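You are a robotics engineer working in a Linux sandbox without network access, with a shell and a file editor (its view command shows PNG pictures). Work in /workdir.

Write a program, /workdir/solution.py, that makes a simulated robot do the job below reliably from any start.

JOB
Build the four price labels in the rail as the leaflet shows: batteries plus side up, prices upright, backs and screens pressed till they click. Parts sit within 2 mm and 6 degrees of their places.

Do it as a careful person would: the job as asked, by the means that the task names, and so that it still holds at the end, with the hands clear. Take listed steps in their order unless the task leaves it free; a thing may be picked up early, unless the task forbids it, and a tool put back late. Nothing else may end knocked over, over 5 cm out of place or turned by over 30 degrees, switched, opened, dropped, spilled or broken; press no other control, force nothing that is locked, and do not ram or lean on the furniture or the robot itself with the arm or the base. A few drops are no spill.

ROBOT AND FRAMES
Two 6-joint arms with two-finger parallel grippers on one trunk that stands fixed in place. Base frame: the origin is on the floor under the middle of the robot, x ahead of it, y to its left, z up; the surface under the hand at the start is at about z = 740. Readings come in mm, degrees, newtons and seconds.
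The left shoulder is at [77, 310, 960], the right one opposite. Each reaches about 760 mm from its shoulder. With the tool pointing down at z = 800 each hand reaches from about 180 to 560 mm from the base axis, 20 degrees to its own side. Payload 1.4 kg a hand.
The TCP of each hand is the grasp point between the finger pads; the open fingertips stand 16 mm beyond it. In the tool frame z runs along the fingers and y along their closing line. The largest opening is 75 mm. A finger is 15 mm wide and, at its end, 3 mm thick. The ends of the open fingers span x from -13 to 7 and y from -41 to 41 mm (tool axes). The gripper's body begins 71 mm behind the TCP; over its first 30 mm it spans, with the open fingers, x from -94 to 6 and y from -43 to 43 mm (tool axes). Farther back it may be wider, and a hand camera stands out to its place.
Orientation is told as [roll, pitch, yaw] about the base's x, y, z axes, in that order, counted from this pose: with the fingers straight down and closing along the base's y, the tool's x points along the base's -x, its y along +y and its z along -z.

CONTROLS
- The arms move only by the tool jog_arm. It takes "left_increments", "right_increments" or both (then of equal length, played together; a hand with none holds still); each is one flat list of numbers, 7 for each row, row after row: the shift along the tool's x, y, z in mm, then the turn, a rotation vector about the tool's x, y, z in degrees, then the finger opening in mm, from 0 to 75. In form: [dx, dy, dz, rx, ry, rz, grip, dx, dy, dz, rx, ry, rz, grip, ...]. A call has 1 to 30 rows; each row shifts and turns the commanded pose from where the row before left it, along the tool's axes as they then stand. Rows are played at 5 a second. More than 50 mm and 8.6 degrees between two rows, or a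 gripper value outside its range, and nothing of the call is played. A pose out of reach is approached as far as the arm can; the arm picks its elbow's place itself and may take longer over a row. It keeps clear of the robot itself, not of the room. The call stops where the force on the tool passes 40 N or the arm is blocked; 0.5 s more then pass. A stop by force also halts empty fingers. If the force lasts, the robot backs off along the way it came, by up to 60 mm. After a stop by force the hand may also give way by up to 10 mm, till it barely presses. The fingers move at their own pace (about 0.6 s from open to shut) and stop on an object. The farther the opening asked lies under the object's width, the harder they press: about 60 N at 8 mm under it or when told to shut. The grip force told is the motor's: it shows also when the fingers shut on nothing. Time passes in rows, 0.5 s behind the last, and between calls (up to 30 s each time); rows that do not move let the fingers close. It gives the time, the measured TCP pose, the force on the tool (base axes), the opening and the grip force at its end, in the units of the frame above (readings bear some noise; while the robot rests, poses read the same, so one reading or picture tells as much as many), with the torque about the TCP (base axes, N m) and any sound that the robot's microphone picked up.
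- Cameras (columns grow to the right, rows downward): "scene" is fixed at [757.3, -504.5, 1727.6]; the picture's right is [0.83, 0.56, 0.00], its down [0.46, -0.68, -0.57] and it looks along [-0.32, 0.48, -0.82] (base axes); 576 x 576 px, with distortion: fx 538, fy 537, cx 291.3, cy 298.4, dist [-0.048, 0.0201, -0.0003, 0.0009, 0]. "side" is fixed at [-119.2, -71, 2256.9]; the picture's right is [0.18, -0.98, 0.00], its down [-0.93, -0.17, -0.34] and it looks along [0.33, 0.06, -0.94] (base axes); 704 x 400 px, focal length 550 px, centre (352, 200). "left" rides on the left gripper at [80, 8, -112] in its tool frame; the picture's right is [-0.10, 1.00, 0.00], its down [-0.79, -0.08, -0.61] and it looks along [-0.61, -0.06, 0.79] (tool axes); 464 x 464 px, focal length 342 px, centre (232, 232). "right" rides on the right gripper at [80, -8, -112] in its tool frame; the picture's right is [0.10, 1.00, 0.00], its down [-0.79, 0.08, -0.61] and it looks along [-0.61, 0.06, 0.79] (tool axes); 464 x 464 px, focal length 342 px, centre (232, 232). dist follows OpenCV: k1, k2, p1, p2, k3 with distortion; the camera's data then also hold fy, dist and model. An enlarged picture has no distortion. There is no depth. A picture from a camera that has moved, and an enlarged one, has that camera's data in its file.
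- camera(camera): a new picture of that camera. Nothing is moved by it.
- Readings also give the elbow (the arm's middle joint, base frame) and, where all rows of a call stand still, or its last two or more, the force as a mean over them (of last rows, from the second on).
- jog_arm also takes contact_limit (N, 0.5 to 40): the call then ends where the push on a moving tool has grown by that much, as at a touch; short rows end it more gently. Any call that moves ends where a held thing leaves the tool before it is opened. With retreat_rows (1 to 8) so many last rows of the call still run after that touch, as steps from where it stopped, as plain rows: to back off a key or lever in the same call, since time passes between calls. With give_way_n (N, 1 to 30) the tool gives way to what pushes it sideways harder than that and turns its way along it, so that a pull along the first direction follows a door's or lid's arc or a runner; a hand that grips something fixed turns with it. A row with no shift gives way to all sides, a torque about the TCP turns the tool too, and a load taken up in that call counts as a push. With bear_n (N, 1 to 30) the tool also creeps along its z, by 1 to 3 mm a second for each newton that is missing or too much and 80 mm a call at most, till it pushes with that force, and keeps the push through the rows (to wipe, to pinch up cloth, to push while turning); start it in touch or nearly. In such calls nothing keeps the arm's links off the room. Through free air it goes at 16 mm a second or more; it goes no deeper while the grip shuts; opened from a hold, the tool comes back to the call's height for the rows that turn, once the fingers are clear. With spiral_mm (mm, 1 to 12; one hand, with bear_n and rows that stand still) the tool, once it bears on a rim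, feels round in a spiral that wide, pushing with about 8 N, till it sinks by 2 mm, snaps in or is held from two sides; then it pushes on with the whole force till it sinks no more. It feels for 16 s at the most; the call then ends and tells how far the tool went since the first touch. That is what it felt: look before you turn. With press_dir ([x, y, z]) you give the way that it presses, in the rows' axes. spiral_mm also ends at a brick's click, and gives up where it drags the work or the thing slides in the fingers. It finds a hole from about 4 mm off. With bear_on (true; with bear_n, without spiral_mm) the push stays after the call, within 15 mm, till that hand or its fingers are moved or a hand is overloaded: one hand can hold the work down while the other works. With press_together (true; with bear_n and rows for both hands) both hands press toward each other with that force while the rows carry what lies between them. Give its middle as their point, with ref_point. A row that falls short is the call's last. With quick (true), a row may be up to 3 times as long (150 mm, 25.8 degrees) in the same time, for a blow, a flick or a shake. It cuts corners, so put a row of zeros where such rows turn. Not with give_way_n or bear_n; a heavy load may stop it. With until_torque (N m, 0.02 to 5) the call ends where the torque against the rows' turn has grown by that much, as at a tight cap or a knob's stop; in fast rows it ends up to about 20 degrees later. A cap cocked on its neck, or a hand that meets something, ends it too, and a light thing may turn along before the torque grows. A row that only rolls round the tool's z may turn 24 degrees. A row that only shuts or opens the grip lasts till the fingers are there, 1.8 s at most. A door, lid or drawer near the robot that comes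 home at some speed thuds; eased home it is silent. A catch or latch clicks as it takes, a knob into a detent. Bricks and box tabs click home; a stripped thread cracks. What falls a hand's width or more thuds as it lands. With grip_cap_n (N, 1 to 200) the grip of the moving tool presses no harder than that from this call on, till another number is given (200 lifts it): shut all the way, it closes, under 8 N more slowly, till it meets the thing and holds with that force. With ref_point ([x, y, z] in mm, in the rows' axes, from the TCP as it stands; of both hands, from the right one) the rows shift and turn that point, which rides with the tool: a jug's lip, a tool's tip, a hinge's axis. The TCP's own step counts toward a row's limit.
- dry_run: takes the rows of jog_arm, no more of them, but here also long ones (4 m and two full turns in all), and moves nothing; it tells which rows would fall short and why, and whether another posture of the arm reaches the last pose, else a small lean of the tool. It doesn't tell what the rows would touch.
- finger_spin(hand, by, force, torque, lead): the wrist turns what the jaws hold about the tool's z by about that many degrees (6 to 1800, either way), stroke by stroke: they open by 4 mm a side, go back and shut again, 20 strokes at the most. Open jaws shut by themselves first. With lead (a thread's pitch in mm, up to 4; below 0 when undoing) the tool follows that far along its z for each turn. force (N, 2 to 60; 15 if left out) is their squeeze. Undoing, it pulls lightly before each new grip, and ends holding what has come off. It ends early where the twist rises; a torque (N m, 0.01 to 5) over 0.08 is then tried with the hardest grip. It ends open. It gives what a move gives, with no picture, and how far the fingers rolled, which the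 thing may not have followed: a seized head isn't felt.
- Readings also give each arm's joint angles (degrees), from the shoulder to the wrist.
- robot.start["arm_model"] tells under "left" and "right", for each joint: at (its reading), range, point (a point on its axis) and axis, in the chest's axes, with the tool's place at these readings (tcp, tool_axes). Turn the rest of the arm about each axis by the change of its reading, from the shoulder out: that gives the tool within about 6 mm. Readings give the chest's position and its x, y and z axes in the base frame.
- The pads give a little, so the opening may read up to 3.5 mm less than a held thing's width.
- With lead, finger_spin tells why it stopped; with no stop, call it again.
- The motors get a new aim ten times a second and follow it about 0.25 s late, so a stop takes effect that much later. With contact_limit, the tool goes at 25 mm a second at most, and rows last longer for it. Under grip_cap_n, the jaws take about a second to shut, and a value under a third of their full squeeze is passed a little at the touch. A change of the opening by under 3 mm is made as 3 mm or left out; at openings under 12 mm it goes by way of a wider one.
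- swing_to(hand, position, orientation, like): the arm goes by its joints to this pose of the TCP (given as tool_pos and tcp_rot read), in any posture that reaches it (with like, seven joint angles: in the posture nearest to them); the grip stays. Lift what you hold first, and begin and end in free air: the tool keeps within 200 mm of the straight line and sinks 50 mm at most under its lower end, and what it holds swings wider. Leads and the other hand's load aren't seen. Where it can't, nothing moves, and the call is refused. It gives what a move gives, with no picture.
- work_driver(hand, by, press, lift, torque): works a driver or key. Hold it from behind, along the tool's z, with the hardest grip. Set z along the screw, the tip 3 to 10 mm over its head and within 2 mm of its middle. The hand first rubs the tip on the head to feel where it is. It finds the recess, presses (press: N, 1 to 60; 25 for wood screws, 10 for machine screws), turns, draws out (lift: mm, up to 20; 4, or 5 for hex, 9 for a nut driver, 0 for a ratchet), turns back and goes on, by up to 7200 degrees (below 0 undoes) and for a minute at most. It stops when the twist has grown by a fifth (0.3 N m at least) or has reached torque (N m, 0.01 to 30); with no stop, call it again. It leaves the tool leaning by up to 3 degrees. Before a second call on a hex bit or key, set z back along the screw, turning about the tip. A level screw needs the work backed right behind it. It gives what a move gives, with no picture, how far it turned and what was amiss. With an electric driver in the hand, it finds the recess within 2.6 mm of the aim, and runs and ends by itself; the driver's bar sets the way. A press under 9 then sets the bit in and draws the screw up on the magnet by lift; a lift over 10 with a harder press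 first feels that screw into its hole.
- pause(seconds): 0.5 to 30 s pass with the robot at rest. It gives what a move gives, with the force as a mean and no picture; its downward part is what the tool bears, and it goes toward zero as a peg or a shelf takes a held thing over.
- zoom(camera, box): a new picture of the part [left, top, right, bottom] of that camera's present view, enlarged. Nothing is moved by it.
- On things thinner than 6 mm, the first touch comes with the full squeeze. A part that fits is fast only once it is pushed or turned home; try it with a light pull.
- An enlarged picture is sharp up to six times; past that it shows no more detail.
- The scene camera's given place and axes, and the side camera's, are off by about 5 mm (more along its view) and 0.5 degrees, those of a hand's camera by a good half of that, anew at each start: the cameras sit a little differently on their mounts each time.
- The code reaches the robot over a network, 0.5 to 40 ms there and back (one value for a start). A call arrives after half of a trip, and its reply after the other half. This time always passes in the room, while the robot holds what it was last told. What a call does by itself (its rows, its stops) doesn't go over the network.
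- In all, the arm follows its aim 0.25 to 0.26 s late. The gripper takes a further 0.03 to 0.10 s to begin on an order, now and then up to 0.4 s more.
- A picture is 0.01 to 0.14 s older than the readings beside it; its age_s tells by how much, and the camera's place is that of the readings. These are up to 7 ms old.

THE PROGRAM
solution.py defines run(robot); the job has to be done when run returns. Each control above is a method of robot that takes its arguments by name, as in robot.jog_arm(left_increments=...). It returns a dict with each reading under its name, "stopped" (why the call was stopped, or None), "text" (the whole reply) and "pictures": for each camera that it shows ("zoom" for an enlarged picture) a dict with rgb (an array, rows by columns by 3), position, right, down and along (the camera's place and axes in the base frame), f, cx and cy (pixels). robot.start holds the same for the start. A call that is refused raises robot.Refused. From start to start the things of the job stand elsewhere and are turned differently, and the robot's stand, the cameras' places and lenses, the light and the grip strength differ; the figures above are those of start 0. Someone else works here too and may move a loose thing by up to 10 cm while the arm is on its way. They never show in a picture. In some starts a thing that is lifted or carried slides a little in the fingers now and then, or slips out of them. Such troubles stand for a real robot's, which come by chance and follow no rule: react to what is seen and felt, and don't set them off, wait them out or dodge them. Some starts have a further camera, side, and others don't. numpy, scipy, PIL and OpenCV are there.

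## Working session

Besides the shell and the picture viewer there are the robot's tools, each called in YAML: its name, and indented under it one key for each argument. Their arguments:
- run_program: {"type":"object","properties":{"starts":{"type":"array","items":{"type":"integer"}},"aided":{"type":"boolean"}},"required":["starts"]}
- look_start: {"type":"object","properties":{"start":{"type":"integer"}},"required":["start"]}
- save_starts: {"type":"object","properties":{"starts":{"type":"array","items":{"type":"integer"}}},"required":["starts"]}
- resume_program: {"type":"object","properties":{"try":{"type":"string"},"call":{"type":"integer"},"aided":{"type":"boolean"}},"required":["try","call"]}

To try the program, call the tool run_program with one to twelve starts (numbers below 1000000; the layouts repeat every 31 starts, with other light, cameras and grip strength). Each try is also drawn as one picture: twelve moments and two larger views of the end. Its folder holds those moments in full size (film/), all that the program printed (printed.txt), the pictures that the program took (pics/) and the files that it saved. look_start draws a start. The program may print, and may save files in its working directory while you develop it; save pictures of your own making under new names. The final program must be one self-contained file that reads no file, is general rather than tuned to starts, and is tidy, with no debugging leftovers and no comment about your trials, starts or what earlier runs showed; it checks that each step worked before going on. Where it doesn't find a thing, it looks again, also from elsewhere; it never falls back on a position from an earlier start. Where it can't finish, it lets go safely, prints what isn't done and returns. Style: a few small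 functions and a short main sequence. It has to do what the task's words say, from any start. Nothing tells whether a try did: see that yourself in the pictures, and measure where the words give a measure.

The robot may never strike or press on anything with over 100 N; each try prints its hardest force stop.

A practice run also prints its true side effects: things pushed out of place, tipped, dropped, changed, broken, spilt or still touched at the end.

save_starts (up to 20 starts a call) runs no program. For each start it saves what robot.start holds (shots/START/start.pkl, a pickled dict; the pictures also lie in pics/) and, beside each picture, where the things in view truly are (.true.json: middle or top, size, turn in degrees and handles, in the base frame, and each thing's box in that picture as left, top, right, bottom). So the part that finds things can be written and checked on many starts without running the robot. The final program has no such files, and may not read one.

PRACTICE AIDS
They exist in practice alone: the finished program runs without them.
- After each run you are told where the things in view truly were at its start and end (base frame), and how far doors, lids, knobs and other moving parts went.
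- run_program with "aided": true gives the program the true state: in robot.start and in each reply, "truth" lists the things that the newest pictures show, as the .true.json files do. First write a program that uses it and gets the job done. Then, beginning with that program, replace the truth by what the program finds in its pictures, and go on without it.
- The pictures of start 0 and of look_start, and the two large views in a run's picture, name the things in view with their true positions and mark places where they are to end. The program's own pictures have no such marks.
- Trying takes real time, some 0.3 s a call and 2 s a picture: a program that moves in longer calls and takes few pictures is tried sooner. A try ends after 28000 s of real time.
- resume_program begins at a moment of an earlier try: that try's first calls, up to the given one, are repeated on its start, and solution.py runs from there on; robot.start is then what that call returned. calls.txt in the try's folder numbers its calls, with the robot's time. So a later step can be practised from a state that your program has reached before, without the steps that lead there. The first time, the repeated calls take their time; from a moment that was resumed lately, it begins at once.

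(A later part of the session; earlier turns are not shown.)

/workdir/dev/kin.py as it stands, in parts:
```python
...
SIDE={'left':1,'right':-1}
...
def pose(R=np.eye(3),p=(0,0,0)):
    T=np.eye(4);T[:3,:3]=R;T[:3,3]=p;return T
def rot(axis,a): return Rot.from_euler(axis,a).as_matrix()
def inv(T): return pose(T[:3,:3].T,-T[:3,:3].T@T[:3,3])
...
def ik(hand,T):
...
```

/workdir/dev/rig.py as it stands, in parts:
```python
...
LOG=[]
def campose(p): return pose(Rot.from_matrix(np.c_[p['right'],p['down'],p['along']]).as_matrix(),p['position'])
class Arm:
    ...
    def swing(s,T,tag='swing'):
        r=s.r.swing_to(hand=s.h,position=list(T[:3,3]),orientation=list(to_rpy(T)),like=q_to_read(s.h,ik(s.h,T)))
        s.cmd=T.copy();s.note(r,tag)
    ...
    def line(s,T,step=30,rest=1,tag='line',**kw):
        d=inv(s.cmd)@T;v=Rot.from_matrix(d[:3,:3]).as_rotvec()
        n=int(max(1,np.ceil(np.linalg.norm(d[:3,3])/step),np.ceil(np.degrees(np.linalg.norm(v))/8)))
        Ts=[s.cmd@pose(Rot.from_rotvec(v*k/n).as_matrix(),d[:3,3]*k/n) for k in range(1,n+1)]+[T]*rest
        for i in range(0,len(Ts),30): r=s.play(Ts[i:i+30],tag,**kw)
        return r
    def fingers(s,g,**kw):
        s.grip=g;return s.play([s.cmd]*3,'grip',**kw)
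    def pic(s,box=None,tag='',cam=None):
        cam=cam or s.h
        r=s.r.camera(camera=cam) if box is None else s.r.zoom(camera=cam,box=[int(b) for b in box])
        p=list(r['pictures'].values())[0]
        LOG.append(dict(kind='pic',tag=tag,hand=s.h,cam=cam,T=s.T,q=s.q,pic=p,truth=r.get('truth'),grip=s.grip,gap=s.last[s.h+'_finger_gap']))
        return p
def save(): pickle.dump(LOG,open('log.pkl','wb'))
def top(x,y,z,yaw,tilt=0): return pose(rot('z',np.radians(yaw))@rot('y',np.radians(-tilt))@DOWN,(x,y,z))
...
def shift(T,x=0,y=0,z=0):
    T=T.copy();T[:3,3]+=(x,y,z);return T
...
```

View /workdir/tmp/m.png

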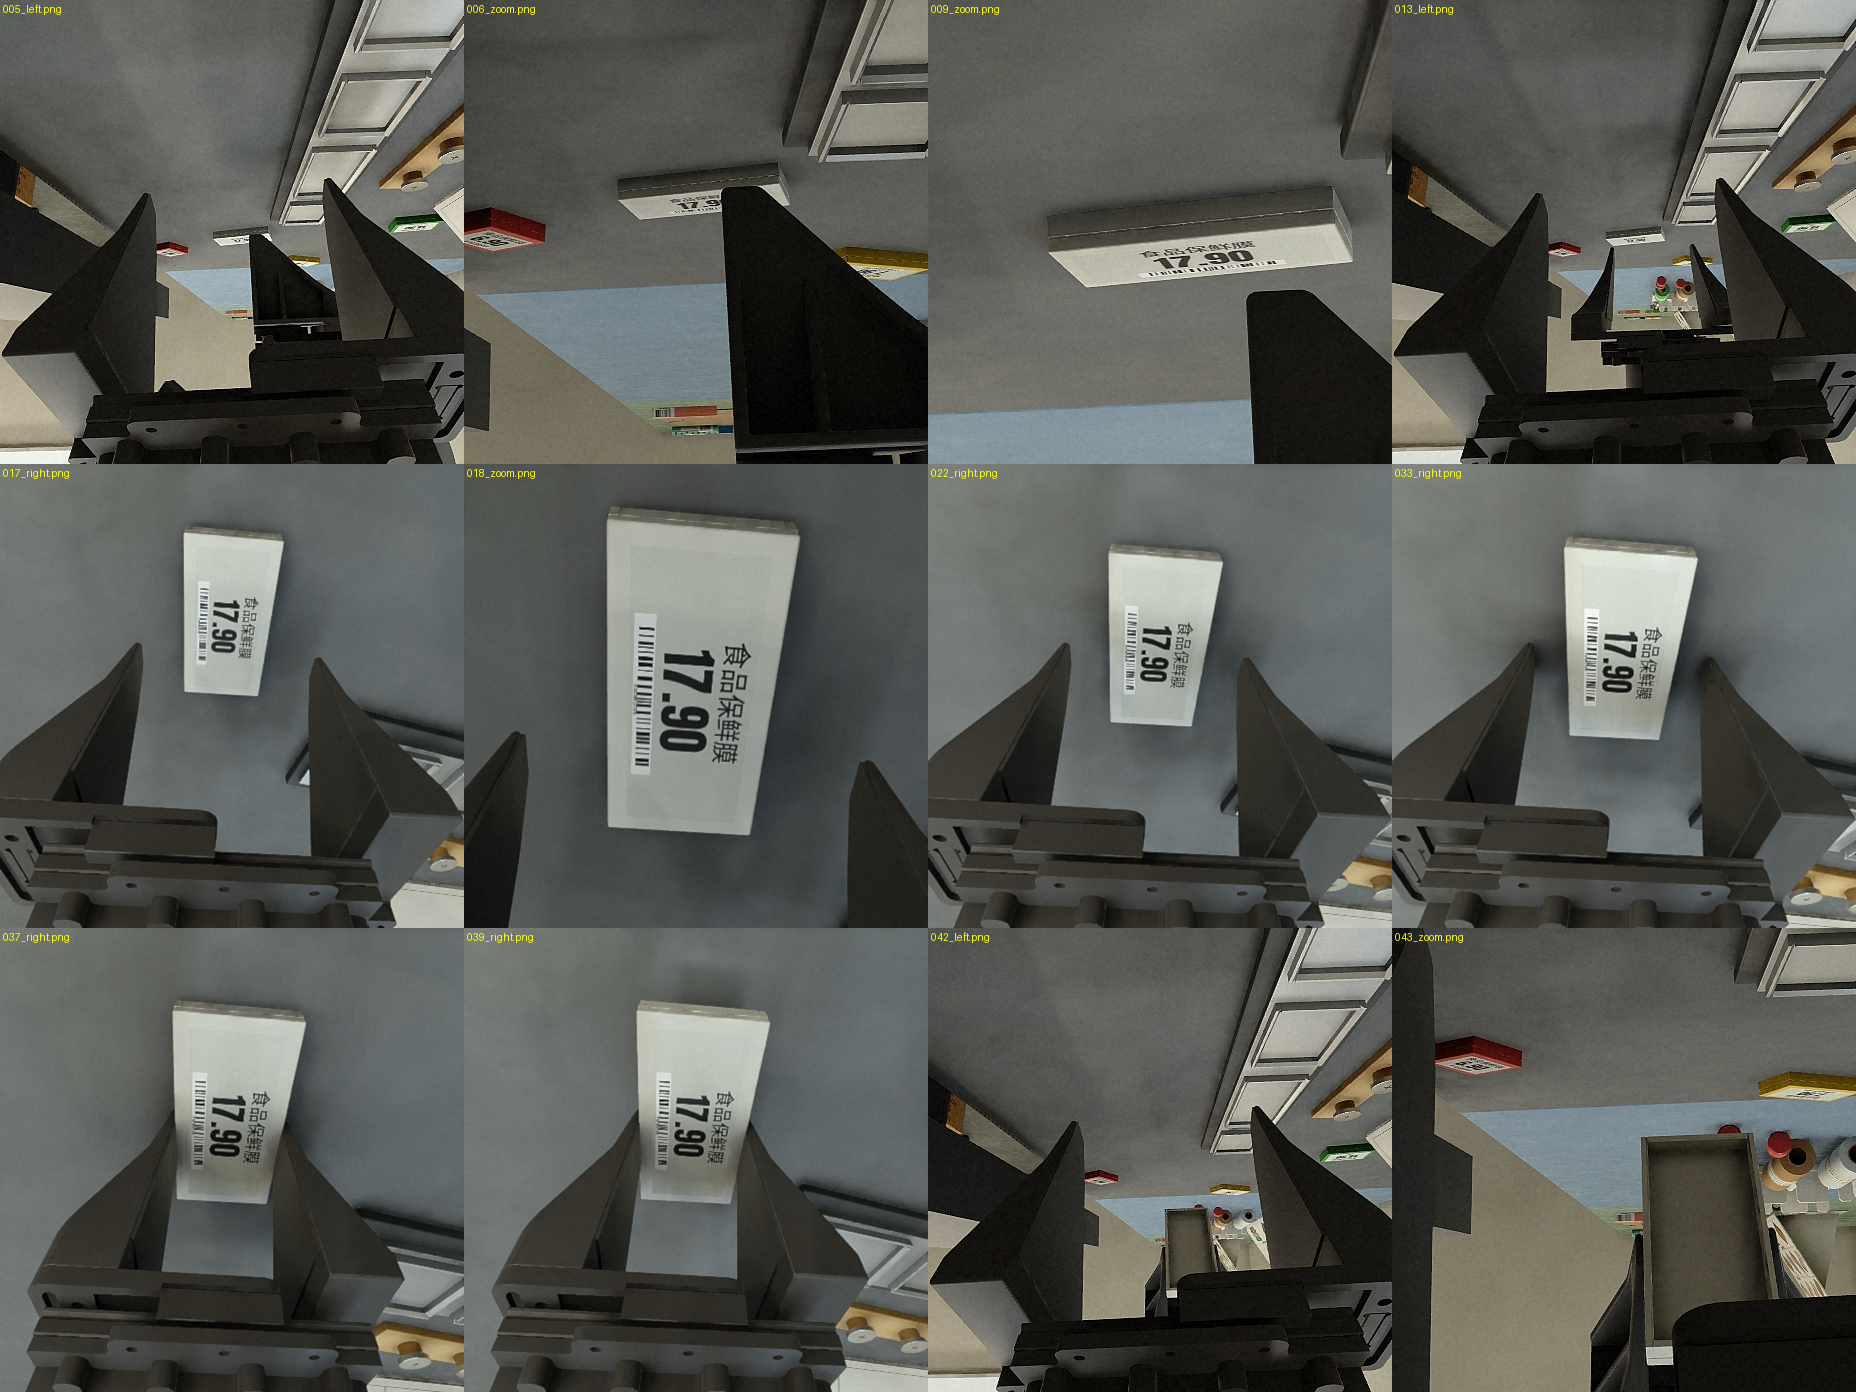

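```bash
cd /workdir; cat > dev/vis.py <<'E'
import numpy as np,cv2
from itertools import product
from scipy.spatial import ConvexHull
from kin import *
def apply(T,X): return X@T[:3,:3].T+T[:3,3]
def unit(v): return v/np.linalg.norm(v,axis=-1,keepdims=True)
def twist(v): return pose(Rot.from_rotvec(v[3:]).as_matrix(),v[:3])
def untwist(T): return np.r_[T[:3,3],Rot.from_matrix(T[:3,:3]).as_rotvec()]
def block(x,y,z): return np.array(list(product(x,y,z)),float)
def span(a): return (-a/2,a/2)
class Shape:
    """convex solids (points, rounding) -> edge samples"""
    def __init__(s,solids,step=2.0,counts=None):
        s.planes=[];rows=[];s.counts=[]
        for k,(pts,r) in enumerate(solids):
            H=ConvexHull(pts);N=H.equations[:,:3]
            s.planes.append(np.unique(H.equations.round(6),axis=0))
            E=[]
            for i,j in product(range(len(N)),range(3)):
                m=H.neighbors[i,j]
                if m>i and N[i]@N[m]<0.94:
                    a,b=np.sort(np.delete(H.simplices[i],j));E.append((a,b,i,m))
            for a,b,i,m in sorted(E):
                L=np.linalg.norm(pts[b]-pts[a]);n=max(1,int((L-2*r)/step))
                if counts is not None: n=counts[len(s.counts)]
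                s.counts.append(n)
                t=(pts[b]-pts[a])/L
                core=-r*(N[i]+N[m])/(1+N[i]@N[m])
                for u in r+(np.arange(n)+0.5)/n*(L-2*r): rows.append(np.r_[pts[a]+t*u+core,t,N[i],N[m],r,k])
        A=np.array(rows);s.P,s.t,s.n1,s.n2,s.r,s.k=A[:,:3],A[:,3:6],A[:,6:9],A[:,9:12],A[:,12:13],A[:,13].astype(int)
    def hides(s,X,eye,margin=-0.15):
        out=np.zeros(len(X),bool)
        for E in s.planes:
            d=X@E[:,:3].T+E[:,3]-margin;rate=(eye-X)@E[:,:3].T
            with np.errstate(all='ignore'): t=-d/rate
            out|=np.where(rate<0,t,0).max(1).clip(0)<np.where(rate>=0,t,1).min(1).clip(None,1)
        return out
    def outline(s,eye):
        v=unit(eye-s.P);f1=(v*s.n1).sum(1);f2=(v*s.n2).sum(1)
        mid=unit(s.n1+s.n2);rim=unit(np.cross(s.t,v));rim*=np.sign((rim*mid).sum(1,keepdims=True))
        X=s.P+s.r*np.where((f1*f2<0)[:,None],rim,mid)
        return X,(np.maximum(f1,f2)>0.02)&~s.hides(X+s.r*v,eye)
class View:
    def __init__(s,p,T=None):
        s.rgb=p['rgb'];s.f=p['f'];s.c=np.array([p['cx'],p['cy']])-0.5
        s.T=pose(Rot.from_matrix(np.c_[p['right'],p['down'],p['along']]).as_matrix(),p['position']) if T is None else T
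        s.g=cv2.GaussianBlur(np.sqrt(s.rgb.astype(np.float32)/255),(0,0),0.8)
    def px(s,X):
        Y=apply(inv(s.T),X);return Y[...,:2]/np.maximum(Y[...,2:],1)*s.f+s.c
    def inside(s,u,m=2): return ((u>m)&(u<np.array(s.rgb.shape[1::-1])-1-m)).all(-1)
def sample(img,u):
    u=u.astype(np.float32);return cv2.remap(img,u[...,0],u[...,1],cv2.INTER_LINEAR,borderMode=cv2.BORDER_REPLICATE)
def seen(view,shape,T,others=()):
    X,ok=shape.outline(apply(inv(T),view.T[:3,3]));W=apply(T,X)
    ok&=view.inside(view.px(W))
    for sh,To,m in others: ok[ok]&=~sh.hides(apply(inv(To),W[ok]),apply(inv(To),view.T[:3,3]),m)
    return X,ok
def match(view,W,t,reach):
    """nearest strong edge across each sample: pixel, normal, offset, strength"""
    u=view.px(W);d=unit(view.px(W+0.1*t)-u);n=d@[[0,1],[-1,0]]
    m=int(np.ceil(2*reach))+2;k=np.arange(-m,m+1.)
    prof=sum(sample(view.g,(u+a*d)[:,None]+k[:,None]*n[:,None]) for a in (-3,-1.5,0,1.5,3))/5
    g=np.linalg.norm(prof[:,2:]-prof[:,:-2],axis=2)
    a,b,c=g[:,:-2],g[:,1:-1],g[:,2:];k=k[2:-2]
    val=(b>=a)*(b>c)*b/(b+0.04)*np.exp(-0.5*(k/reach)**2)
    i=np.arange(len(u)),val.argmax(1)
    off=k[i[1]]+0.5*(a[i]-c[i])/np.minimum(a[i]-2*b[i]+c[i],-1e-6)*(val[i]>0)
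    return u,n,off,(val[i]>0)*b[i]**2/(b[i]**2+0.03**2)
def refine(view,shape,T,sigma,others=(),reach=(3,2,1.4,1,0.7,0.5,0.5),centre=(0,0,0)):
    C=pose(p=centre);T0=T@C;x=np.zeros(6);P=np.diag(1/np.square(sigma))
    scale=view.f/np.linalg.norm(T0[:3,3]-view.T[:3,3])
    for r in reach:
        X,ok=seen(view,shape,T,others)
        if ok.sum()<8: return T,0,0
        W=apply(T,X[ok]);px=max(1.3,r*scale)
        u,n,off,w=match(view,W,shape.t[ok]@T[:3,:3].T,px)
        L=X[ok]-centre
        J=np.stack([((view.px(apply(T0@twist(x+e),L))-u)*n).sum(1)/1e-3 for e in np.eye(6)*1e-3],1)
        dx=np.zeros(6)
        for _ in range(4):
            k=w/(1+((off-J@dx)/(0.6*px))**2)**2/(1.5*px)**2
            dx=np.linalg.solve(J.T*k@J+P,J.T@(k*off)-P@x)
        x+=dx;T=T0@twist(x)@inv(C)
    good=w*np.exp(-0.5*((off-J@dx)/(0.6*px))**2)
    return T,good.mean(),good.sum()
def search(view,shape,T,reach,turn,others=(),step=1.0,keep=6):
    X,ok=seen(view,shape,T,others);X,t=X[ok],shape.t[ok]
    if len(X)<8: return []
    i=np.linspace(0,len(X)-1,min(len(X),400)).astype(int);X,t=X[i],t[i]
    W=apply(T,X);u=view.px(W);d=unit(view.px(W+0.1*t@T[:3,:3].T)-u)
    blur=max(0.7,0.6*step*view.f/np.linalg.norm(W.mean(0)-view.T[:3,3]))
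    gx,gy=cv2.Sobel(view.g,-1,1,0)/4,cv2.Sobel(view.g,-1,0,1)/4
    e=np.stack([(gx*gx-gy*gy).sum(2),2*(gx*gy).sum(2)],-1);e/=(gx*gx+gy*gy).sum(2,keepdims=True)+0.04**2
    e=cv2.GaussianBlur(e,(0,0),blur);want=-np.c_[d[:,0]**2-d[:,1]**2,2*d[:,0]*d[:,1]]
    g=np.arange(-reach,reach+step/2,step);S=block(g,g,[0]);found=[]
    for a in np.radians(turn):
        Ta=T@pose(rot('z',a));Y=apply(inv(view.T)@Ta,X)[None].astype(np.float32)+(S@(view.T[:3,:3].T@Ta[:3,:3]).T)[:,None].astype(np.float32)
        sc=(sample(e,Y[...,:2]/np.maximum(Y[...,2:],1)*view.f+view.c)*want).sum(2).mean(1).reshape(len(g),-1).astype(np.float32)
        peak=np.flatnonzero(sc==cv2.dilate(sc,np.ones((3,3))))
        found+=[(sc.flat[k],Ta@pose(p=S[k])) for k in peak]
    return [T for _,T in sorted(found,key=lambda c:-c[0])[:keep]]
def draw(view,shape,T,others=(),k=2,col=(255,0,255),im=None):
    if im is None: im=cv2.resize(view.rgb,None,fx=k,fy=k,interpolation=cv2.INTER_CUBIC)
    X,ok=seen(view,shape,T,others)
    for u in view.px(apply(T,X[ok])): cv2.circle(im,tuple(((u+0.5)*k*16-8).round().astype(int)),10,col,-1,cv2.LINE_AA,4)
    return im
def hand_shape(gap):
    S=[(block((-94,6),(-75,75),(-100,-50)),0)]
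    for s in (1,-1):
        f=np.r_[block((-6,7),(0,3),[16]),block((-50,7),(0,32),[-50])];f[:,1]=s*(f[:,1]+gap/2);S.append((f,0))
    return Shape(S,step=50)
E
cat > dev/geo.py <<'E'
from vis import *
LEN=dict(green=64,white=88,red=52,yellow=76);AT=dict(green=-150,white=-46,red=52,yellow=144)
RAIL=dict(base_h=8,plate_l=392,plate_w=56,plate_h=16,clear=0.5,h1=2.8,lead=2,h2=6,lip=3.3,h3=5.4,wall=3,r1=1.2,r2=1.0)
def rail_solids(g):
    S=[(block(span(400),span(80),(0,g['base_h'])),g['r1']),(block(span(g['plate_l']),span(g['plate_w']),(g['base_h']-2,g['plate_h'])),g['r2'])]
    prof=np.array([(0,0),(0,g['h1']),(g['lead'],g['h2']),(g['lip'],g['h3']),(g['wall'],0)])+(g['clear'],g['plate_h'])
    for c in LEN:
        for s in (1,-1):
            S.append((np.array([(AT[c]+x,s*(22+d),z) for x in span(LEN[c]+7) for d,z in prof]),0))
            S.append((np.array([(AT[c]+s*(LEN[c]/2+d),y,z) for y in span(46) for d,z in prof]),0))
    return S
E
cat > tmp/fit1.py <<'E'
import sys;sys.path.insert(0,'/workdir/dev')
from geo import *
import pickle,time
from PIL import Image
np.set_printoptions(precision=2,suppress=True,linewidth=200)
L=[e for e in pickle.load(open('runs/005_start0/log.pkl','rb')) if e['kind']=='pic' and e['tag']=='rail'][:26]
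rail=Shape(rail_solids(RAIL));T0=pose(rot('z',np.radians(87)),(418,57,740))
out=[];ims=[]
for e in L:
    t=time.time()
    v=View(e['pic']);oth=[(hand_shape(e['gap']),e['T'],5)]
    c=apply(inv(T0),e['T'][:3,3])*[1,0,0]+[0,0,16]
    R=[refine(v,rail,T,[8,8,8,.07,.07,.07],oth,centre=c) for T in search(v,rail,T0,24,[-4,-2,0,2,4],oth,step=1.5)]
    T,q,n=max(R,key=lambda r:r[1])
    E=inv(e['T'])@T0@inv(T)@e['T']
    print(e['hand'],np.array([r[1] for r in R]),'%.0f'%n,E[:3,3],np.degrees(untwist(E)[3:]),'%.1fs'%(time.time()-t))
    out.append((e,T));ims.append(draw(v,rail,T,oth))
pickle.dump(out,open('tmp/railfits.pkl','wb'))
Image.fromarray(np.vstack([np.hstack([ims[i] for i in r]) for r in ((2,3),(16,21))])).save('tmp/m.png')
E
python3 tmp/fit1.py
```

```text
right [0.5  0.56 0.39 0.44 0.4  0.39] 892 [ 2.91 -3.09  2.92] [-1.94 -2.16  1.26] 1.4s
right [0.54 0.52 0.55 0.38 0.38 0.37] 794 [ 3.04  1.44 -0.39] [-0.05 -1.49  1.11] 1.3s
right [0.53 0.53 0.41 0.49 0.36 0.38] 583 [ 2.35  4.03 -2.51] [ 1.22 -1.19  0.91] 1.2s
right [0.56 0.56 0.53 0.38 0.56 0.43] 569 [ 2.18  2.89 -1.  ] [-0.15 -2.05  0.88] 1.3s
right [0.54 0.56 0.38 0.51 0.39 0.39] 577 [ 1.6   2.44 -0.62] [ 0.34 -1.15  0.69] 1.1s
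right [0.56 0.55 0.42 0.55 0.4  0.42] 533 [ 1.84  2.17 -0.18] [-0.24 -1.77  0.74] 1.2s
right [0.62 0.58 0.45 0.43 0.37 0.36] 908 [-0.22 -0.88 -3.12] [-0.41  0.74  1.07] 1.1s
right [0.62 0.51 0.5  0.43 0.37 0.49] 484 [-0.21 -0.84 -2.21] [-0.87  0.48  0.94] 1.1s
right [0.56 0.62 0.39 0.42 0.41 0.43] 855 [-0.36 -2.48  0.42] [-2.75 -0.13  0.04] 1.2s
right [0.55 0.6  0.45 0.55 0.36 0.5 ] 576 [ 1.1   0.48 -1.54] [-1.16 -0.3   0.75] 1.2s
right [0.49 0.49 0.44 0.41 0.42 0.41] 727 [0.94 2.26 0.32] [-0.13 -1.07  0.22] 1.3s
right [0.47 0.46 0.46 0.4  0.41 0.42] 618 [-4.15  0.97  2.03] [-0.99 -0.03  0.74] 1.3s
right [0.47 0.46 0.46 0.37 0.37 0.38] 693 [-5.79  2.37  3.69] [-0.05  0.28  0.46] 1.1s
right [0.58 0.53 0.48 0.49 0.35 0.33] 788 [ 1.34  2.26 -0.77] [-0.01 -1.04  0.5 ] 1.4s
left [0.55 0.5  0.52 0.47 0.45 0.42] 890 [1.04 3.17 5.87] [ 3.55 -2.63  0.03] 1.2s
left [0.58 0.46 0.42 0.42 0.4  0.41] 830 [-1.18 -2.03 -4.53] [ 1.64  0.22 -0.19] 1.2s
left [0.51 0.48 0.51 0.42 0.42 0.42] 521 [-0.84 -1.57 -0.07] [ 1.02 -0.14 -0.04] 1.1s
left [0.54 0.56 0.46 0.55 0.46 0.43] 562 [ 0.67 -1.35 -0.1 ] [ 1.48 -0.91 -0.28] 1.2s
left [0.61 0.61 0.56 0.43 0.45 0.42] 645 [ 3.9  -2.72 -0.41] [ 0.09 -1.06 -0.23] 1.2s
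left [0.58 0.58 0.59 0.53 0.42 0.41] 563 [ 4.01 -2.91 -0.49] [ 0.19 -1.38 -0.45] 1.2s
left [0.66 0.54 0.44 0.47 0.41 0.49] 913 [-2.71  1.48 -2.7 ] [1.41 2.84 0.09] 1.1s
left [0.54 0.59 0.48 0.44 0.4  0.39] 476 [-2.39 -0.54 -3.41] [ 0.04  2.79 -0.8 ] 1.1s
left [0.62 0.63 0.5  0.47 0.43 0.45] 811 [ 0.31  2.53 -2.92] [ 2.18  1.86 -0.74] 1.2s
left [0.53 0.65 0.5  0.49 0.42 0.4 ] 573 [ 0.97  2.96 -1.89] [ 2.38  1.14 -0.43] 1.1s
left [0.54 0.46 0.47 0.52 0.43 0.4 ] 792 [ 2.69 -1.28 -0.53] [ 2.11 -0.37 -1.37] 1.2s
left [0.63 0.58 0.53 0.53 0.55 0.51] 834 [ 5.77 -1.69 -2.62] [ 1.72 -0.78 -1.18] 1.4s
```

View /workdir/tmp/m.png

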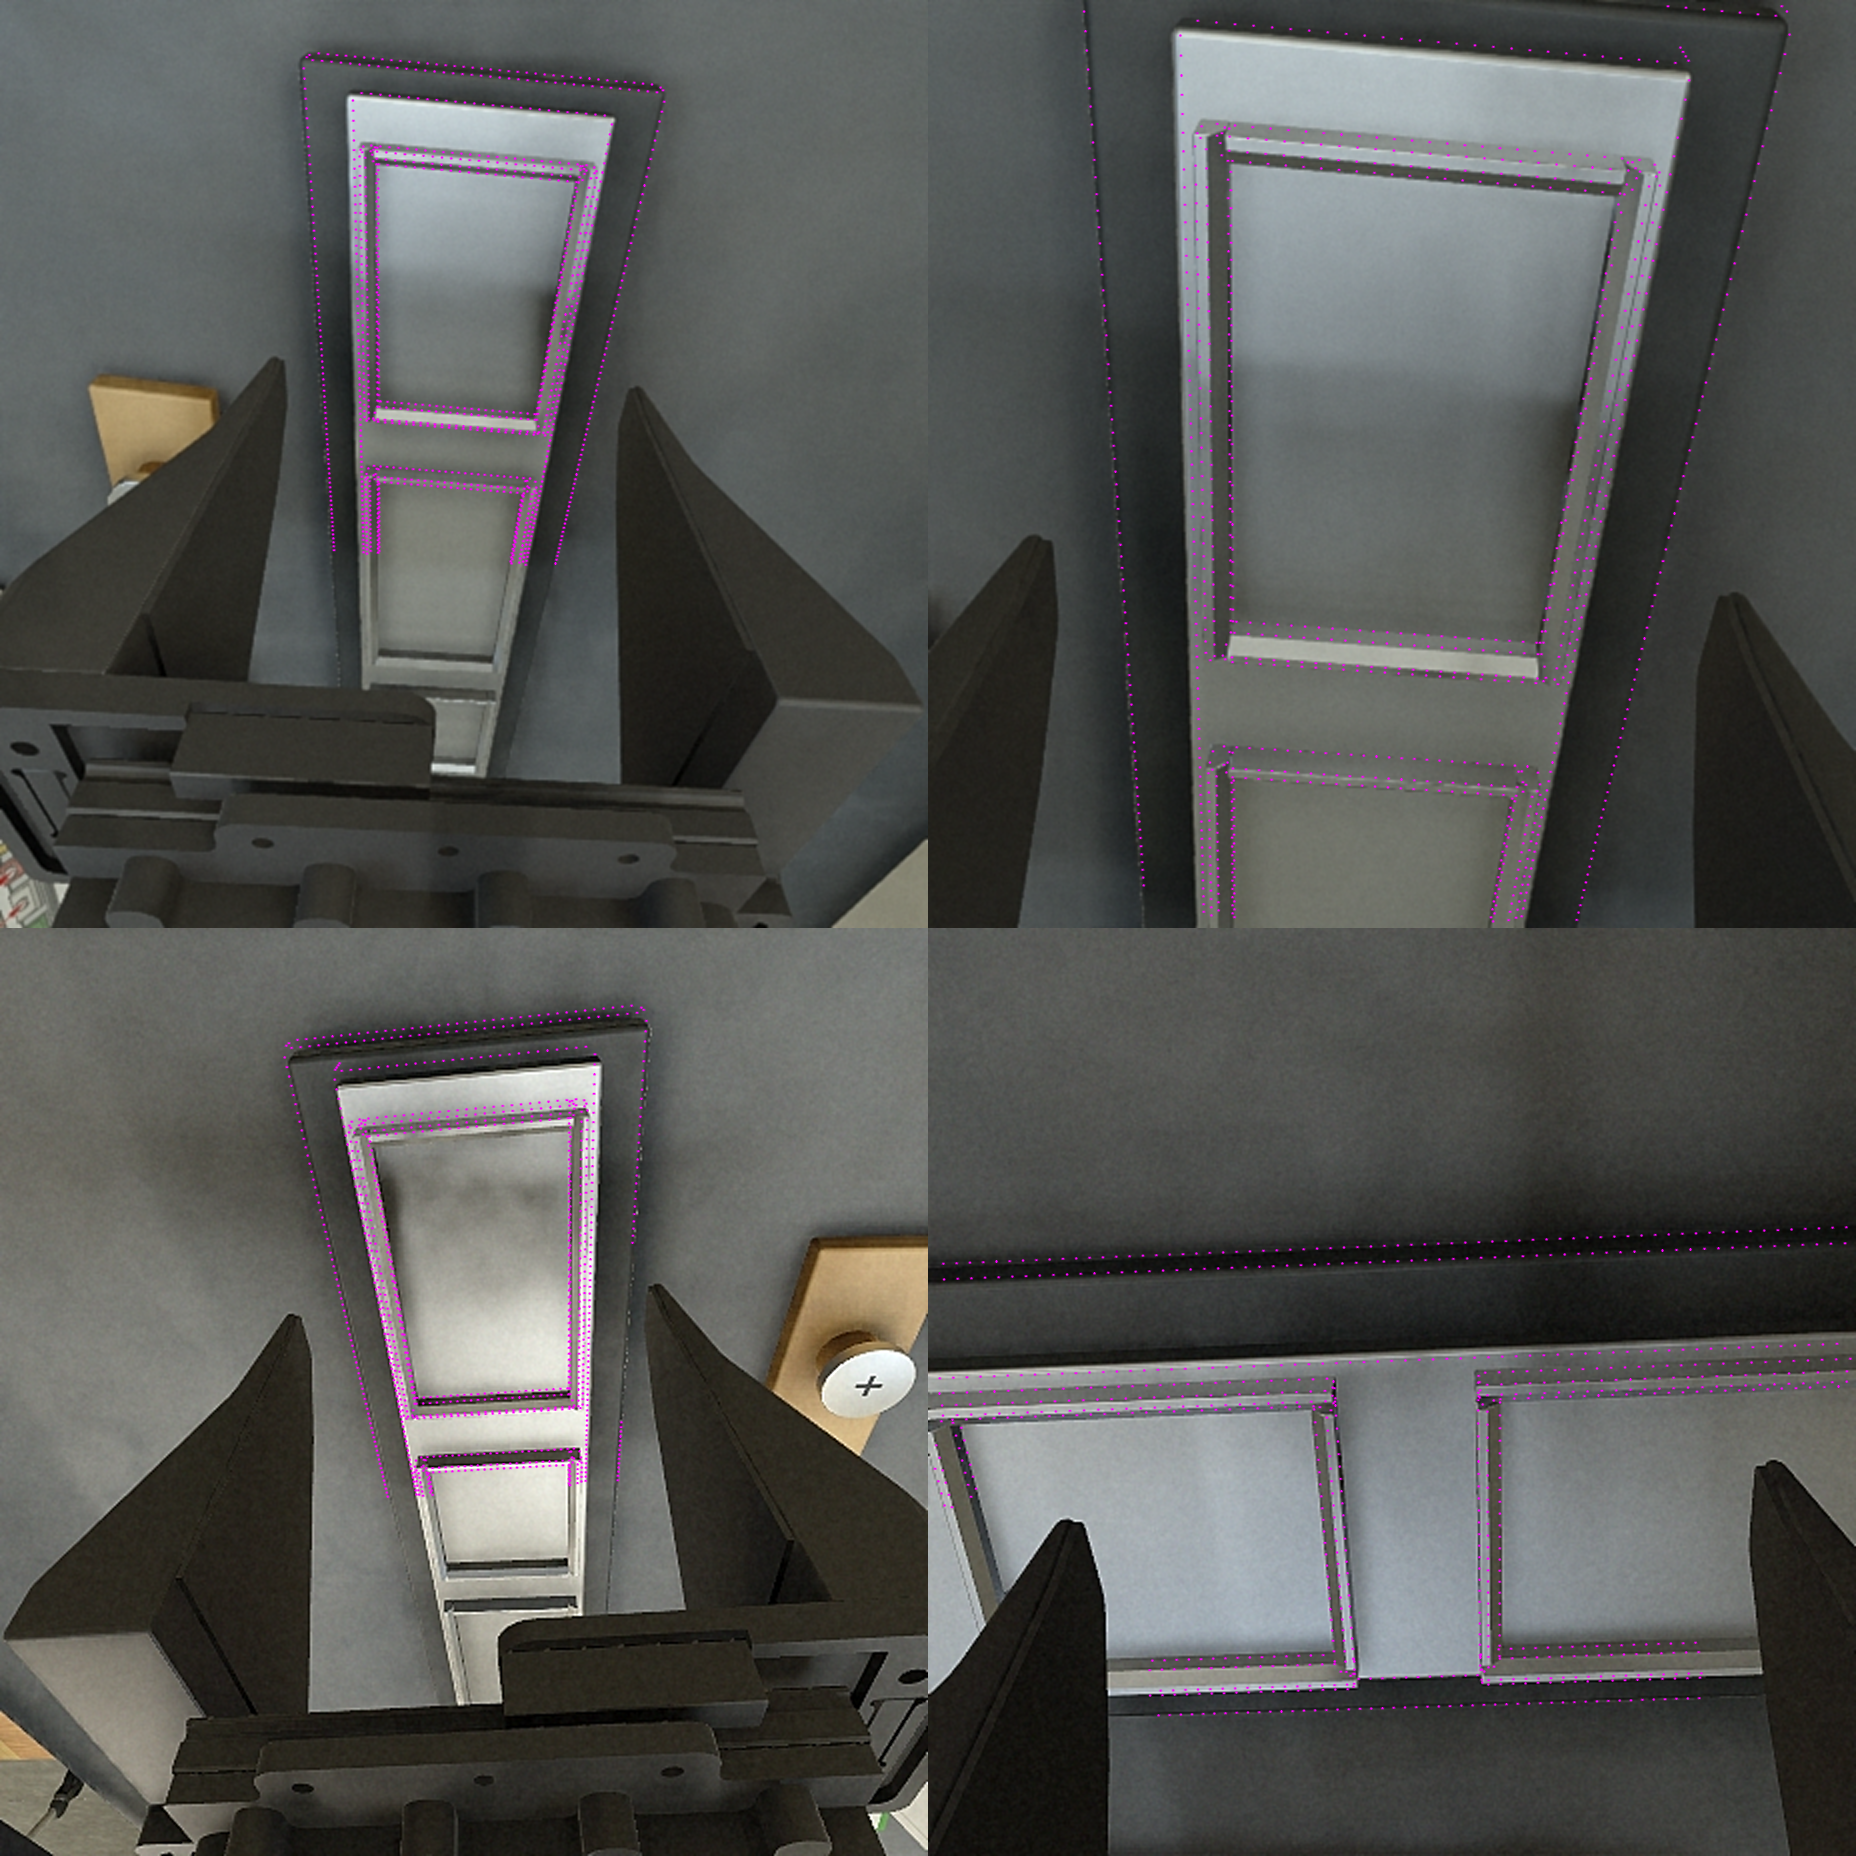

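```bash
cd /workdir; python3 - <<'E'
s=open('dev/vis.py').read()
s=s.replace("""    def hides(s,X,eye,margin=-0.15):
        out=np.zeros(len(X),bool)
        for E in s.planes:""","""    def hides(s,X,eye,margin=-0.15,own=-1):
        out=np.zeros(len(X),bool)
        for k,E in enumerate(s.planes):""")
s=s.replace("out|=np.where(rate<0,t,0).max(1).clip(0)<np.where(rate>=0,t,1).min(1).clip(None,1)","out|=(np.where(rate<0,t,0).max(1).clip(0)<np.where(rate>=0,t,1).min(1).clip(None,1))&(own!=k)")
s=s.replace("~s.hides(X+s.r*v,eye)","~s.hides(X,eye,own=s.k)")
s=s.replace("(-100,-50)),0)]","(-100,-66)),0)]")
open('dev/vis.py','w').write(s)
E
cat > dev/ba.py <<'E'
from geo import *
def groups(files,tags=None):
    import pickle
    G=[]
    for f in files:
        prev=None
        for e in pickle.load(open(f,'rb')):
            if e['kind']!='pic': prev=None;continue
            if tags and e['tag'] not in tags: continue
            if prev is None: G.append([]);prev=1
            G[-1].append(e)
    return G
def bundle(build,g,free,data,reaches,step=2.0,sig=0.6):
    """data: list of dict(views, T, others)"""
    g=dict(g)
    for r in reaches:
        sh=Shape(build(g),step);alt=[]
        for k in free:
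            a=Shape(build({**g,k:g[k]+1e-3}),step,sh.counts);assert a.P.shape==sh.P.shape,k;alt.append(a)
        n=len(free)+6*len(data);rows=[];offs=[];ws=[];pxs=[]
        for i,d in enumerate(data):
            T=d['T']
            for v in d['views']:
                X,ok=seen(v,sh,T,d['others'])
                if ok.sum()<5: continue
                eye=apply(inv(T),v.T[:3,3]);W=apply(T,X[ok])
                px=max(1.3,r*v.f/np.median(np.linalg.norm(W-v.T[:3,3],axis=1)))
                u,nn,off,w=match(v,W,sh.t[ok]@T[:3,:3].T,px)
                J=np.zeros((len(u),n))
                for j,a in enumerate(alt):
                    a.hides=lambda X,*p,**k: np.zeros(len(X),bool)
                    J[:,j]=np.clip(((v.px(apply(T,a.outline(eye)[0][ok]))-u)*nn).sum(1)/1e-3,-30,30)
                for j,e in enumerate(np.eye(6)*1e-4): J[:,len(free)+6*i+j]=((v.px(apply(T@twist(e),X[ok]))-u)*nn).sum(1)/1e-4
                rows.append(J);offs.append(off);ws.append(w*(v.f/342)**0.5);pxs.append(np.full(len(u),px))
        J=np.vstack(rows);off=np.concatenate(offs);w=np.concatenate(ws);px=np.concatenate(pxs);dx=np.zeros(n)
        P=np.diag(np.r_[np.full(len(free),20.),np.tile([.1,.1,.1,1e3,1e3,1e3],len(data))])
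        for _ in range(4):
            k=w/(1+((off-J@dx)/(sig*px))**2)**2
            dx=np.linalg.solve(J.T*k@J+P,J.T@(k*off))
        for j,k in enumerate(free): g[k]+=dx[j]
        for i,d in enumerate(data): d['T']=d['T']@twist(dx[len(free)+6*i:][:6])
        print(r,'%.3f'%(w*np.exp(-0.5*((off-J@dx)/0.8)**2)).mean(),{k:round(float(g[k]),2) for k in free})
    return g
E
cat > tmp/fit2.py <<'E'
import sys;sys.path.insert(0,'/workdir/dev')
from ba import *
import pickle
from PIL import Image
np.set_printoptions(precision=2,suppress=True,linewidth=200)
G=groups(['runs/005_start0/log.pkl'],['rail'])[:13]+groups(['runs/007_start0/log.pkl'])
g=dict(RAIL,plate_w=58,base_h=8)
rail=Shape(rail_solids(g));T0=pose(rot('z',np.radians(87)),(418,57,740))
data=[]
for i,grp in enumerate(G):
    e=grp[0];V=[View(x['pic']) for x in grp];oth=[(hand_shape(e['gap']),e['T'],5)]
    c=apply(inv(T0),e['T'][:3,3])*[1,0,0]+[0,0,16]
    if i==13: T=data[1]['T'];T=refine(V[1],rail,T,[2,2,2,.002,.002,.002],oth,centre=c)[0]
    else:
        R=[refine(V[0],rail,T,[8,8,8,.07,.07,.07],oth,centre=c) for T in search(V[0],rail,T0,10,[-2,0,2],oth,step=1,keep=8)]
        T=max(R,key=lambda r:r[1])[0]
    data.append(dict(views=V,T=T,others=oth,e=e))
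g=bundle(rail_solids,g,list(g),data,[1.2,1,1,.8,.8,.6,.6,.5,.4,.4,.3,.3,.25,.25])
rail=Shape(rail_solids(g),1.0)
for d in data:
    e=d['e'];E=inv(e['T'])@T0@inv(d['T'])@e['T'];print(e['hand'],E[:3,3],np.degrees(untwist(E)[3:]))
pickle.dump((g,[d['T'] for d in data]),open('tmp/railba.pkl','wb'))
ims=[draw(v,rail,d['T'],d['others'],k=1.4) for d in data[13:] for v in d['views'][-4:]]
ims=[ims[i] for i in (0,1,2,3,4,5)]
Image.fromarray(np.vstack([np.hstack(ims[:3]),np.hstack(ims[3:])])).save('tmp/m.png')
E
python3 tmp/fit2.py
```

```text
1.2 0.703 {'base_h': 9.16, 'plate_l': 391.59, 'plate_w': 58.26, 'plate_h': 15.78, 'clear': 0.51, 'h1': 3.8, 'lead': 1.97, 'h2': 6.12, 'lip': 3.27, 'h3': 6.07, 'wall': 2.74, 'r1': 1.65, 'r2': 1.71}
1 0.738 {'base_h': 10.14, 'plate_l': 391.33, 'plate_w': 58.17, 'plate_h': 15.83, 'clear': 0.46, 'h1': 3.9, 'lead': 2.01, 'h2': 5.97, 'lip': 3.35, 'h3': 5.98, 'wall': 2.75, 'r1': 2.38, 'r2': 1.46}
1 0.757 {'base_h': 9.72, 'plate_l': 391.12, 'plate_w': 58.04, 'plate_h': 15.16, 'clear': 0.44, 'h1': 3.91, 'lead': 2.03, 'h2': 5.94, 'lip': 3.39, 'h3': 5.93, 'wall': 2.85, 'r1': 2.46, 'r2': 1.06}
0.8 0.766 {'base_h': 8.79, 'plate_l': 391.07, 'plate_w': 58.05, 'plate_h': 14.16, 'clear': 0.45, 'h1': 3.96, 'lead': 2.02, 'h2': 6.01, 'lip': 3.42, 'h3': 5.94, 'wall': 2.69, 'r1': 2.29, 'r2': 0.88}
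0.8 0.765 {'base_h': 7.85, 'plate_l': 391.15, 'plate_w': 58.06, 'plate_h': 13.25, 'clear': 0.47, 'h1': 3.95, 'lead': 2.03, 'h2': 6.0, 'lip': 3.44, 'h3': 5.97, 'wall': 2.73, 'r1': 2.05, 'r2': 0.73}
0.6 0.767 {'base_h': 7.64, 'plate_l': 391.27, 'plate_w': 58.12, 'plate_h': 13.02, 'clear': 0.46, 'h1': 3.93, 'lead': 2.03, 'h2': 5.96, 'lip': 3.44, 'h3': 5.94, 'wall': 2.77, 'r1': 2.1, 'r2': 0.94}
0.6 0.770 {'base_h': 7.56, 'plate_l': 391.27, 'plate_w': 58.11, 'plate_h': 12.92, 'clear': 0.45, 'h1': 3.92, 'lead': 2.03, 'h2': 5.95, 'lip': 3.44, 'h3': 5.92, 'wall': 2.78, 'r1': 2.14, 'r2': 0.97}
0.5 0.773 {'base_h': 7.52, 'plate_l': 391.32, 'plate_w': 58.14, 'plate_h': 12.89, 'clear': 0.45, 'h1': 3.91, 'lead': 2.03, 'h2': 5.91, 'lip': 3.44, 'h3': 5.9, 'wall': 2.84, 'r1': 2.17, 'r2': 1.08}
0.4 0.774 {'base_h': 7.48, 'plate_l': 391.32, 'plate_w': 58.16, 'plate_h': 12.84, 'clear': 0.44, 'h1': 3.92, 'lead': 2.03, 'h2': 5.92, 'lip': 3.44, 'h3': 5.89, 'wall': 2.74, 'r1': 2.21, 'r2': 1.16}
0.4 0.776 {'base_h': 7.47, 'plate_l': 391.35, 'plate_w': 58.17, 'plate_h': 12.84, 'clear': 0.44, 'h1': 3.9, 'lead': 2.03, 'h2': 5.91, 'lip': 3.44, 'h3': 5.88, 'wall': 2.81, 'r1': 2.19, 'r2': 1.17}
0.3 0.779 {'base_h': 7.49, 'plate_l': 391.42, 'plate_w': 58.2, 'plate_h': 12.91, 'clear': 0.44, 'h1': 3.9, 'lead': 2.02, 'h2': 5.92, 'lip': 3.44, 'h3': 5.89, 'wall': 2.84, 'r1': 2.13, 'r2': 1.24}
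0.3 0.777 {'base_h': 7.5, 'plate_l': 391.41, 'plate_w': 58.21, 'plate_h': 12.91, 'clear': 0.44, 'h1': 3.91, 'lead': 2.02, 'h2': 5.94, 'lip': 3.44, 'h3': 5.89, 'wall': 2.77, 'r1': 2.14, 'r2': 1.27}
0.25 0.779 {'base_h': 7.51, 'plate_l': 391.44, 'plate_w': 58.23, 'plate_h': 12.96, 'clear': 0.44, 'h1': 3.9, 'lead': 2.01, 'h2': 5.95, 'lip': 3.44, 'h3': 5.89, 'wall': 2.84, 'r1': 2.09, 'r2': 1.29}
0.25 0.779 {'base_h': 7.52, 'plate_l': 391.46, 'plate_w': 58.23, 'plate_h': 12.99, 'clear': 0.44, 'h1': 3.9, 'lead': 2.0, 'h2': 5.98, 'lip': 3.44, 'h3': 5.9, 'wall': 2.81, 'r1': 2.07, 'r2': 1.29}
right [2.9  2.38 0.11] [ 0.24 -0.99  1.16]
right [2.   3.58 0.57] [ 0.33 -1.17  0.88]
right [1.99 2.77 1.41] [ 0.2  -1.07  0.71]
right [ 0.9  -1.37  3.23] [-1.32 -1.67  0.72]
right [2.35 1.07 2.35] [-0.6  -1.58  0.66]
right [3.34 3.01 0.01] [ 0.47 -0.78  0.53]
right [ 4.09  2.72 -0.74] [ 0.28 -0.78  0.58]
left [ 0.16 -0.27 -1.7 ] [ 2.42 -0.45 -0.28]
left [ 1.36 -0.57  0.43] [ 2.53 -0.77 -0.25]
left [ 4.23 -1.36  1.21] [ 2.5  -0.6  -0.14]
left [-1.25  0.43  3.27] [ 0.86  0.15 -0.22]
left [1.68 2.15 1.73] [ 1.45  0.16 -0.52]
left [ 8.24 -1.82 -2.02] [ 1.45 -0.57 -1.07]
right [ 1.88  2.37 -0.12] [0.14 1.18 1.05]
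right [ 2.65 -0.89  0.44] [-0.46 -1.18  0.96]
```

View /workdir/tmp/m.png

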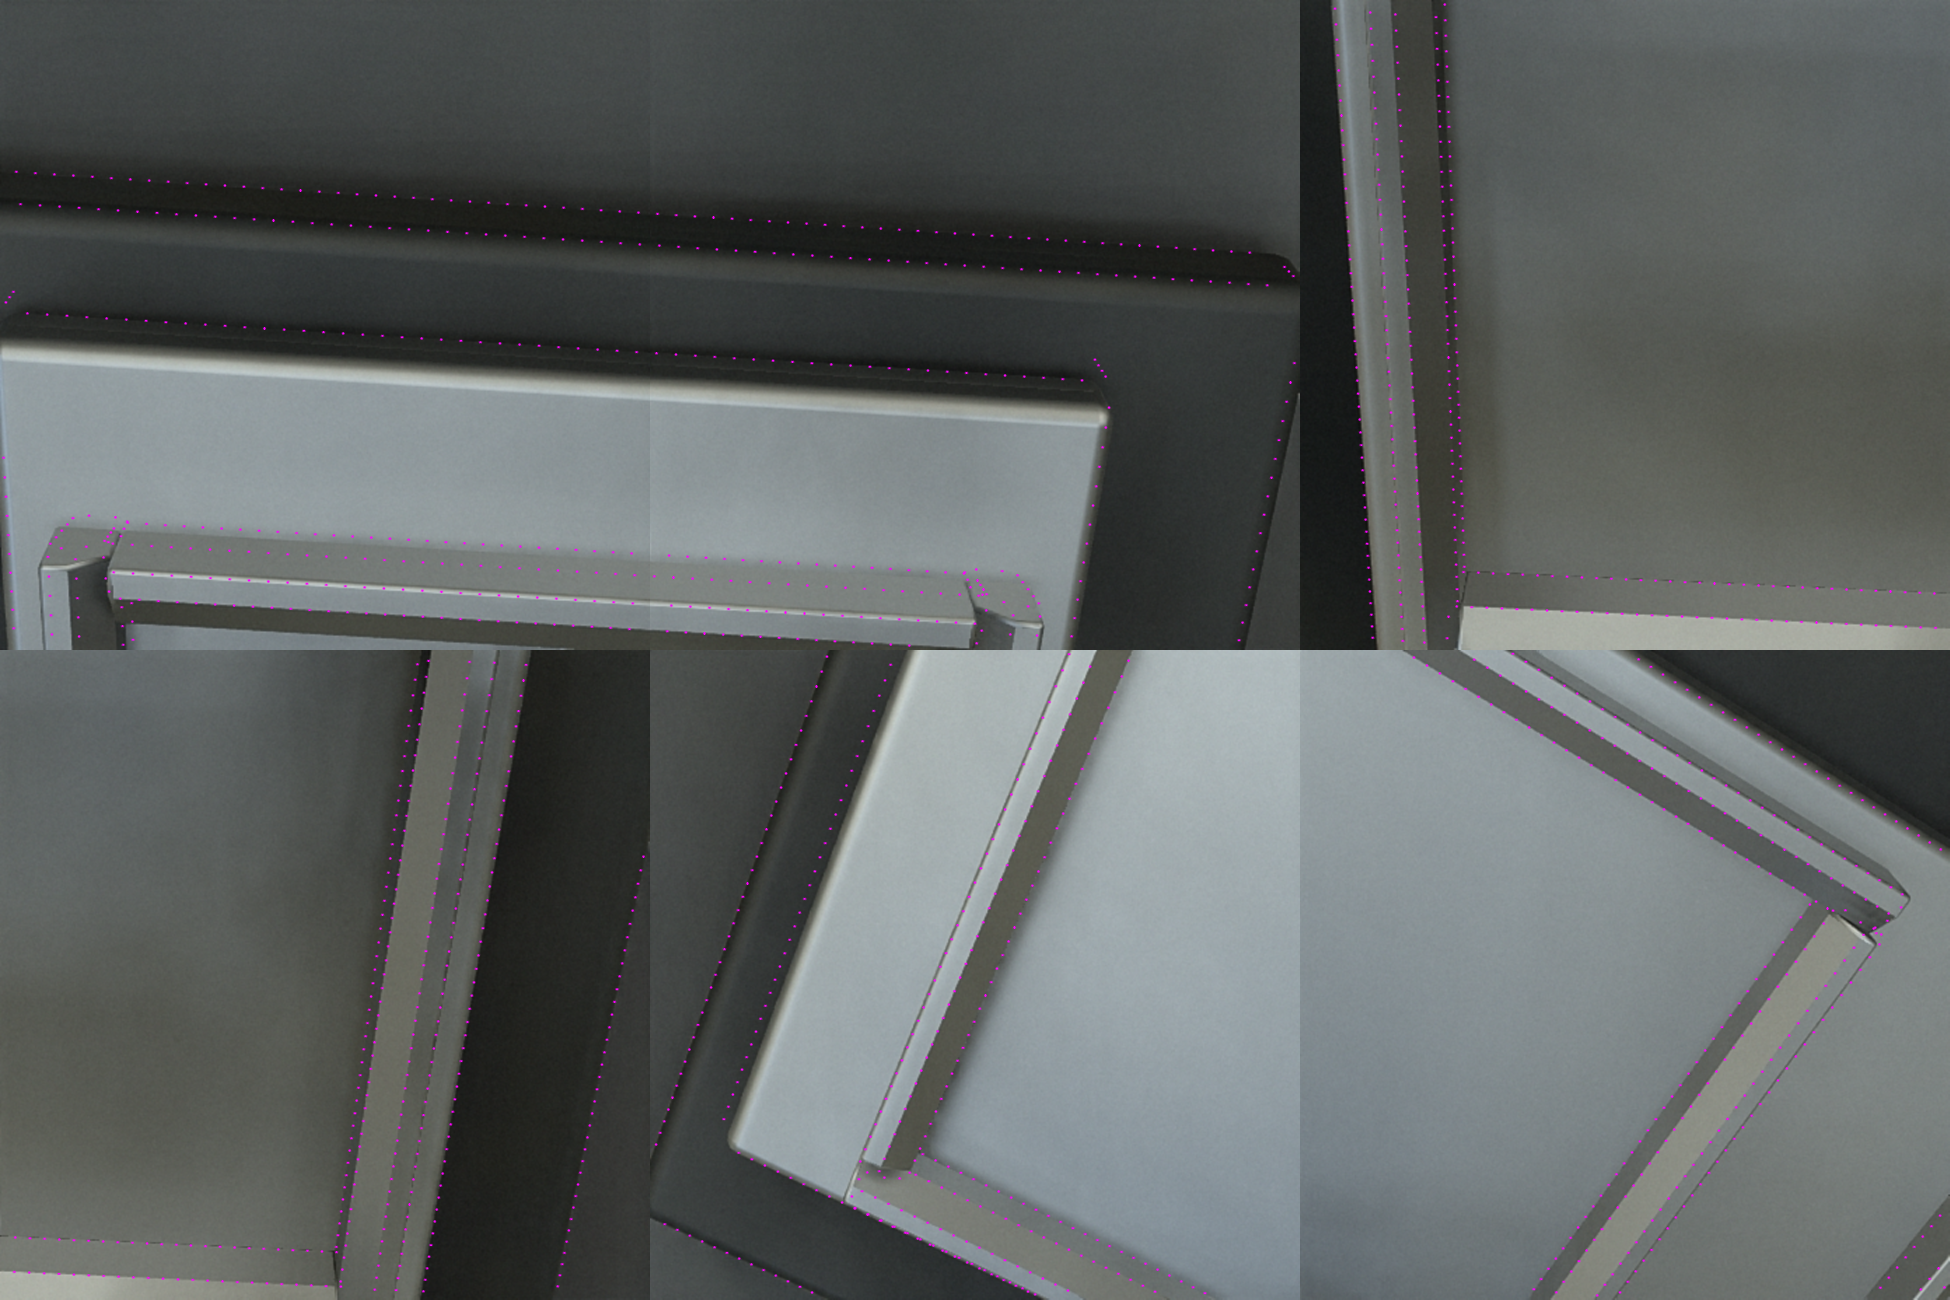

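```bash
cd /workdir; cat >> dev/rig.py <<'E'
LIM=np.radians([[-140,-85,20,-84,-84,-112],[140,110,168,84,84,112]])
def ok(hand,T):
    q=ik(hand,T);return q is not None and (q>LIM[0]).all() and (q<LIM[1]).all()
def things(robot):
    return {t['name']+(str(i) if 'coin' in t['name'] else ''):t for i,t in enumerate(robot.start['truth'])}
E
cat > solution.py <<'E'
import sys; sys.path.insert(0,'/workdir/dev')
from rig import *
def run(robot):
    A={h:Arm(robot,h) for h in ('left','right')}
    tr=things(robot)
    try:
        for h,s in SIDE.items():
            a=A[h];a.swing(top(330,s*380,960,0));a.line(a.cmd,rest=1);a.pic(tag='home')
            for g in (40,0,75):
                a.fingers(g);a.pic([120,120,340,340],tag='fing')
        A['left'].pic(cam='scene',tag='scene')
        for h,s in SIDE.items():
            a=A[h];jobs=[]
            for n,t in tr.items():
                x,y,z=t['centre']
                if ('back' in n and h=='left') or ('screen' in n and h=='right'):
                    c=[top(x,y,z+50,t['yaw']+d,tilt) for tilt in (0,20) for d in (0,180,90,-90)]
                    jobs+=[(n,T) for T in c if ok(h,T)][:2]
                if 'coin' in n and y*s>0:
                    c=[top(x,y,z+50,-s*d,tilt) for tilt in (10,20,30) for d in (70,50)]
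                    jobs+=[(n,T) for T in c if ok(h,T)][:1]
                if 'rail' in n:
                    yaw=t['yaw']+(0 if np.sin(np.radians(t['yaw']))*s<0 else 180)
                    for d,dz in ((-150,40),(-50,50),(-100,130)):
                        T=top(x+d*np.cos(np.radians(yaw)),y+d*np.sin(np.radians(yaw)),z+dz,yaw)
                        if ok(h,T): jobs.append((n,T))
            for n,T in jobs:
                try:
                    a.swing(shift(T,z=30) if ok(h,shift(T,z=30)) else T);a.line(T,rest=2)
                except robot.Refused as e: print(n,e);continue
                a.pic(tag=n);a.pic([115,45,345,275],tag=n);LOG[-1]['thing']=LOG[-2]['thing']=tr[n]
            a.swing(top(330,s*380,960,0))
    finally: save()
E
```

```text
(no output)
```

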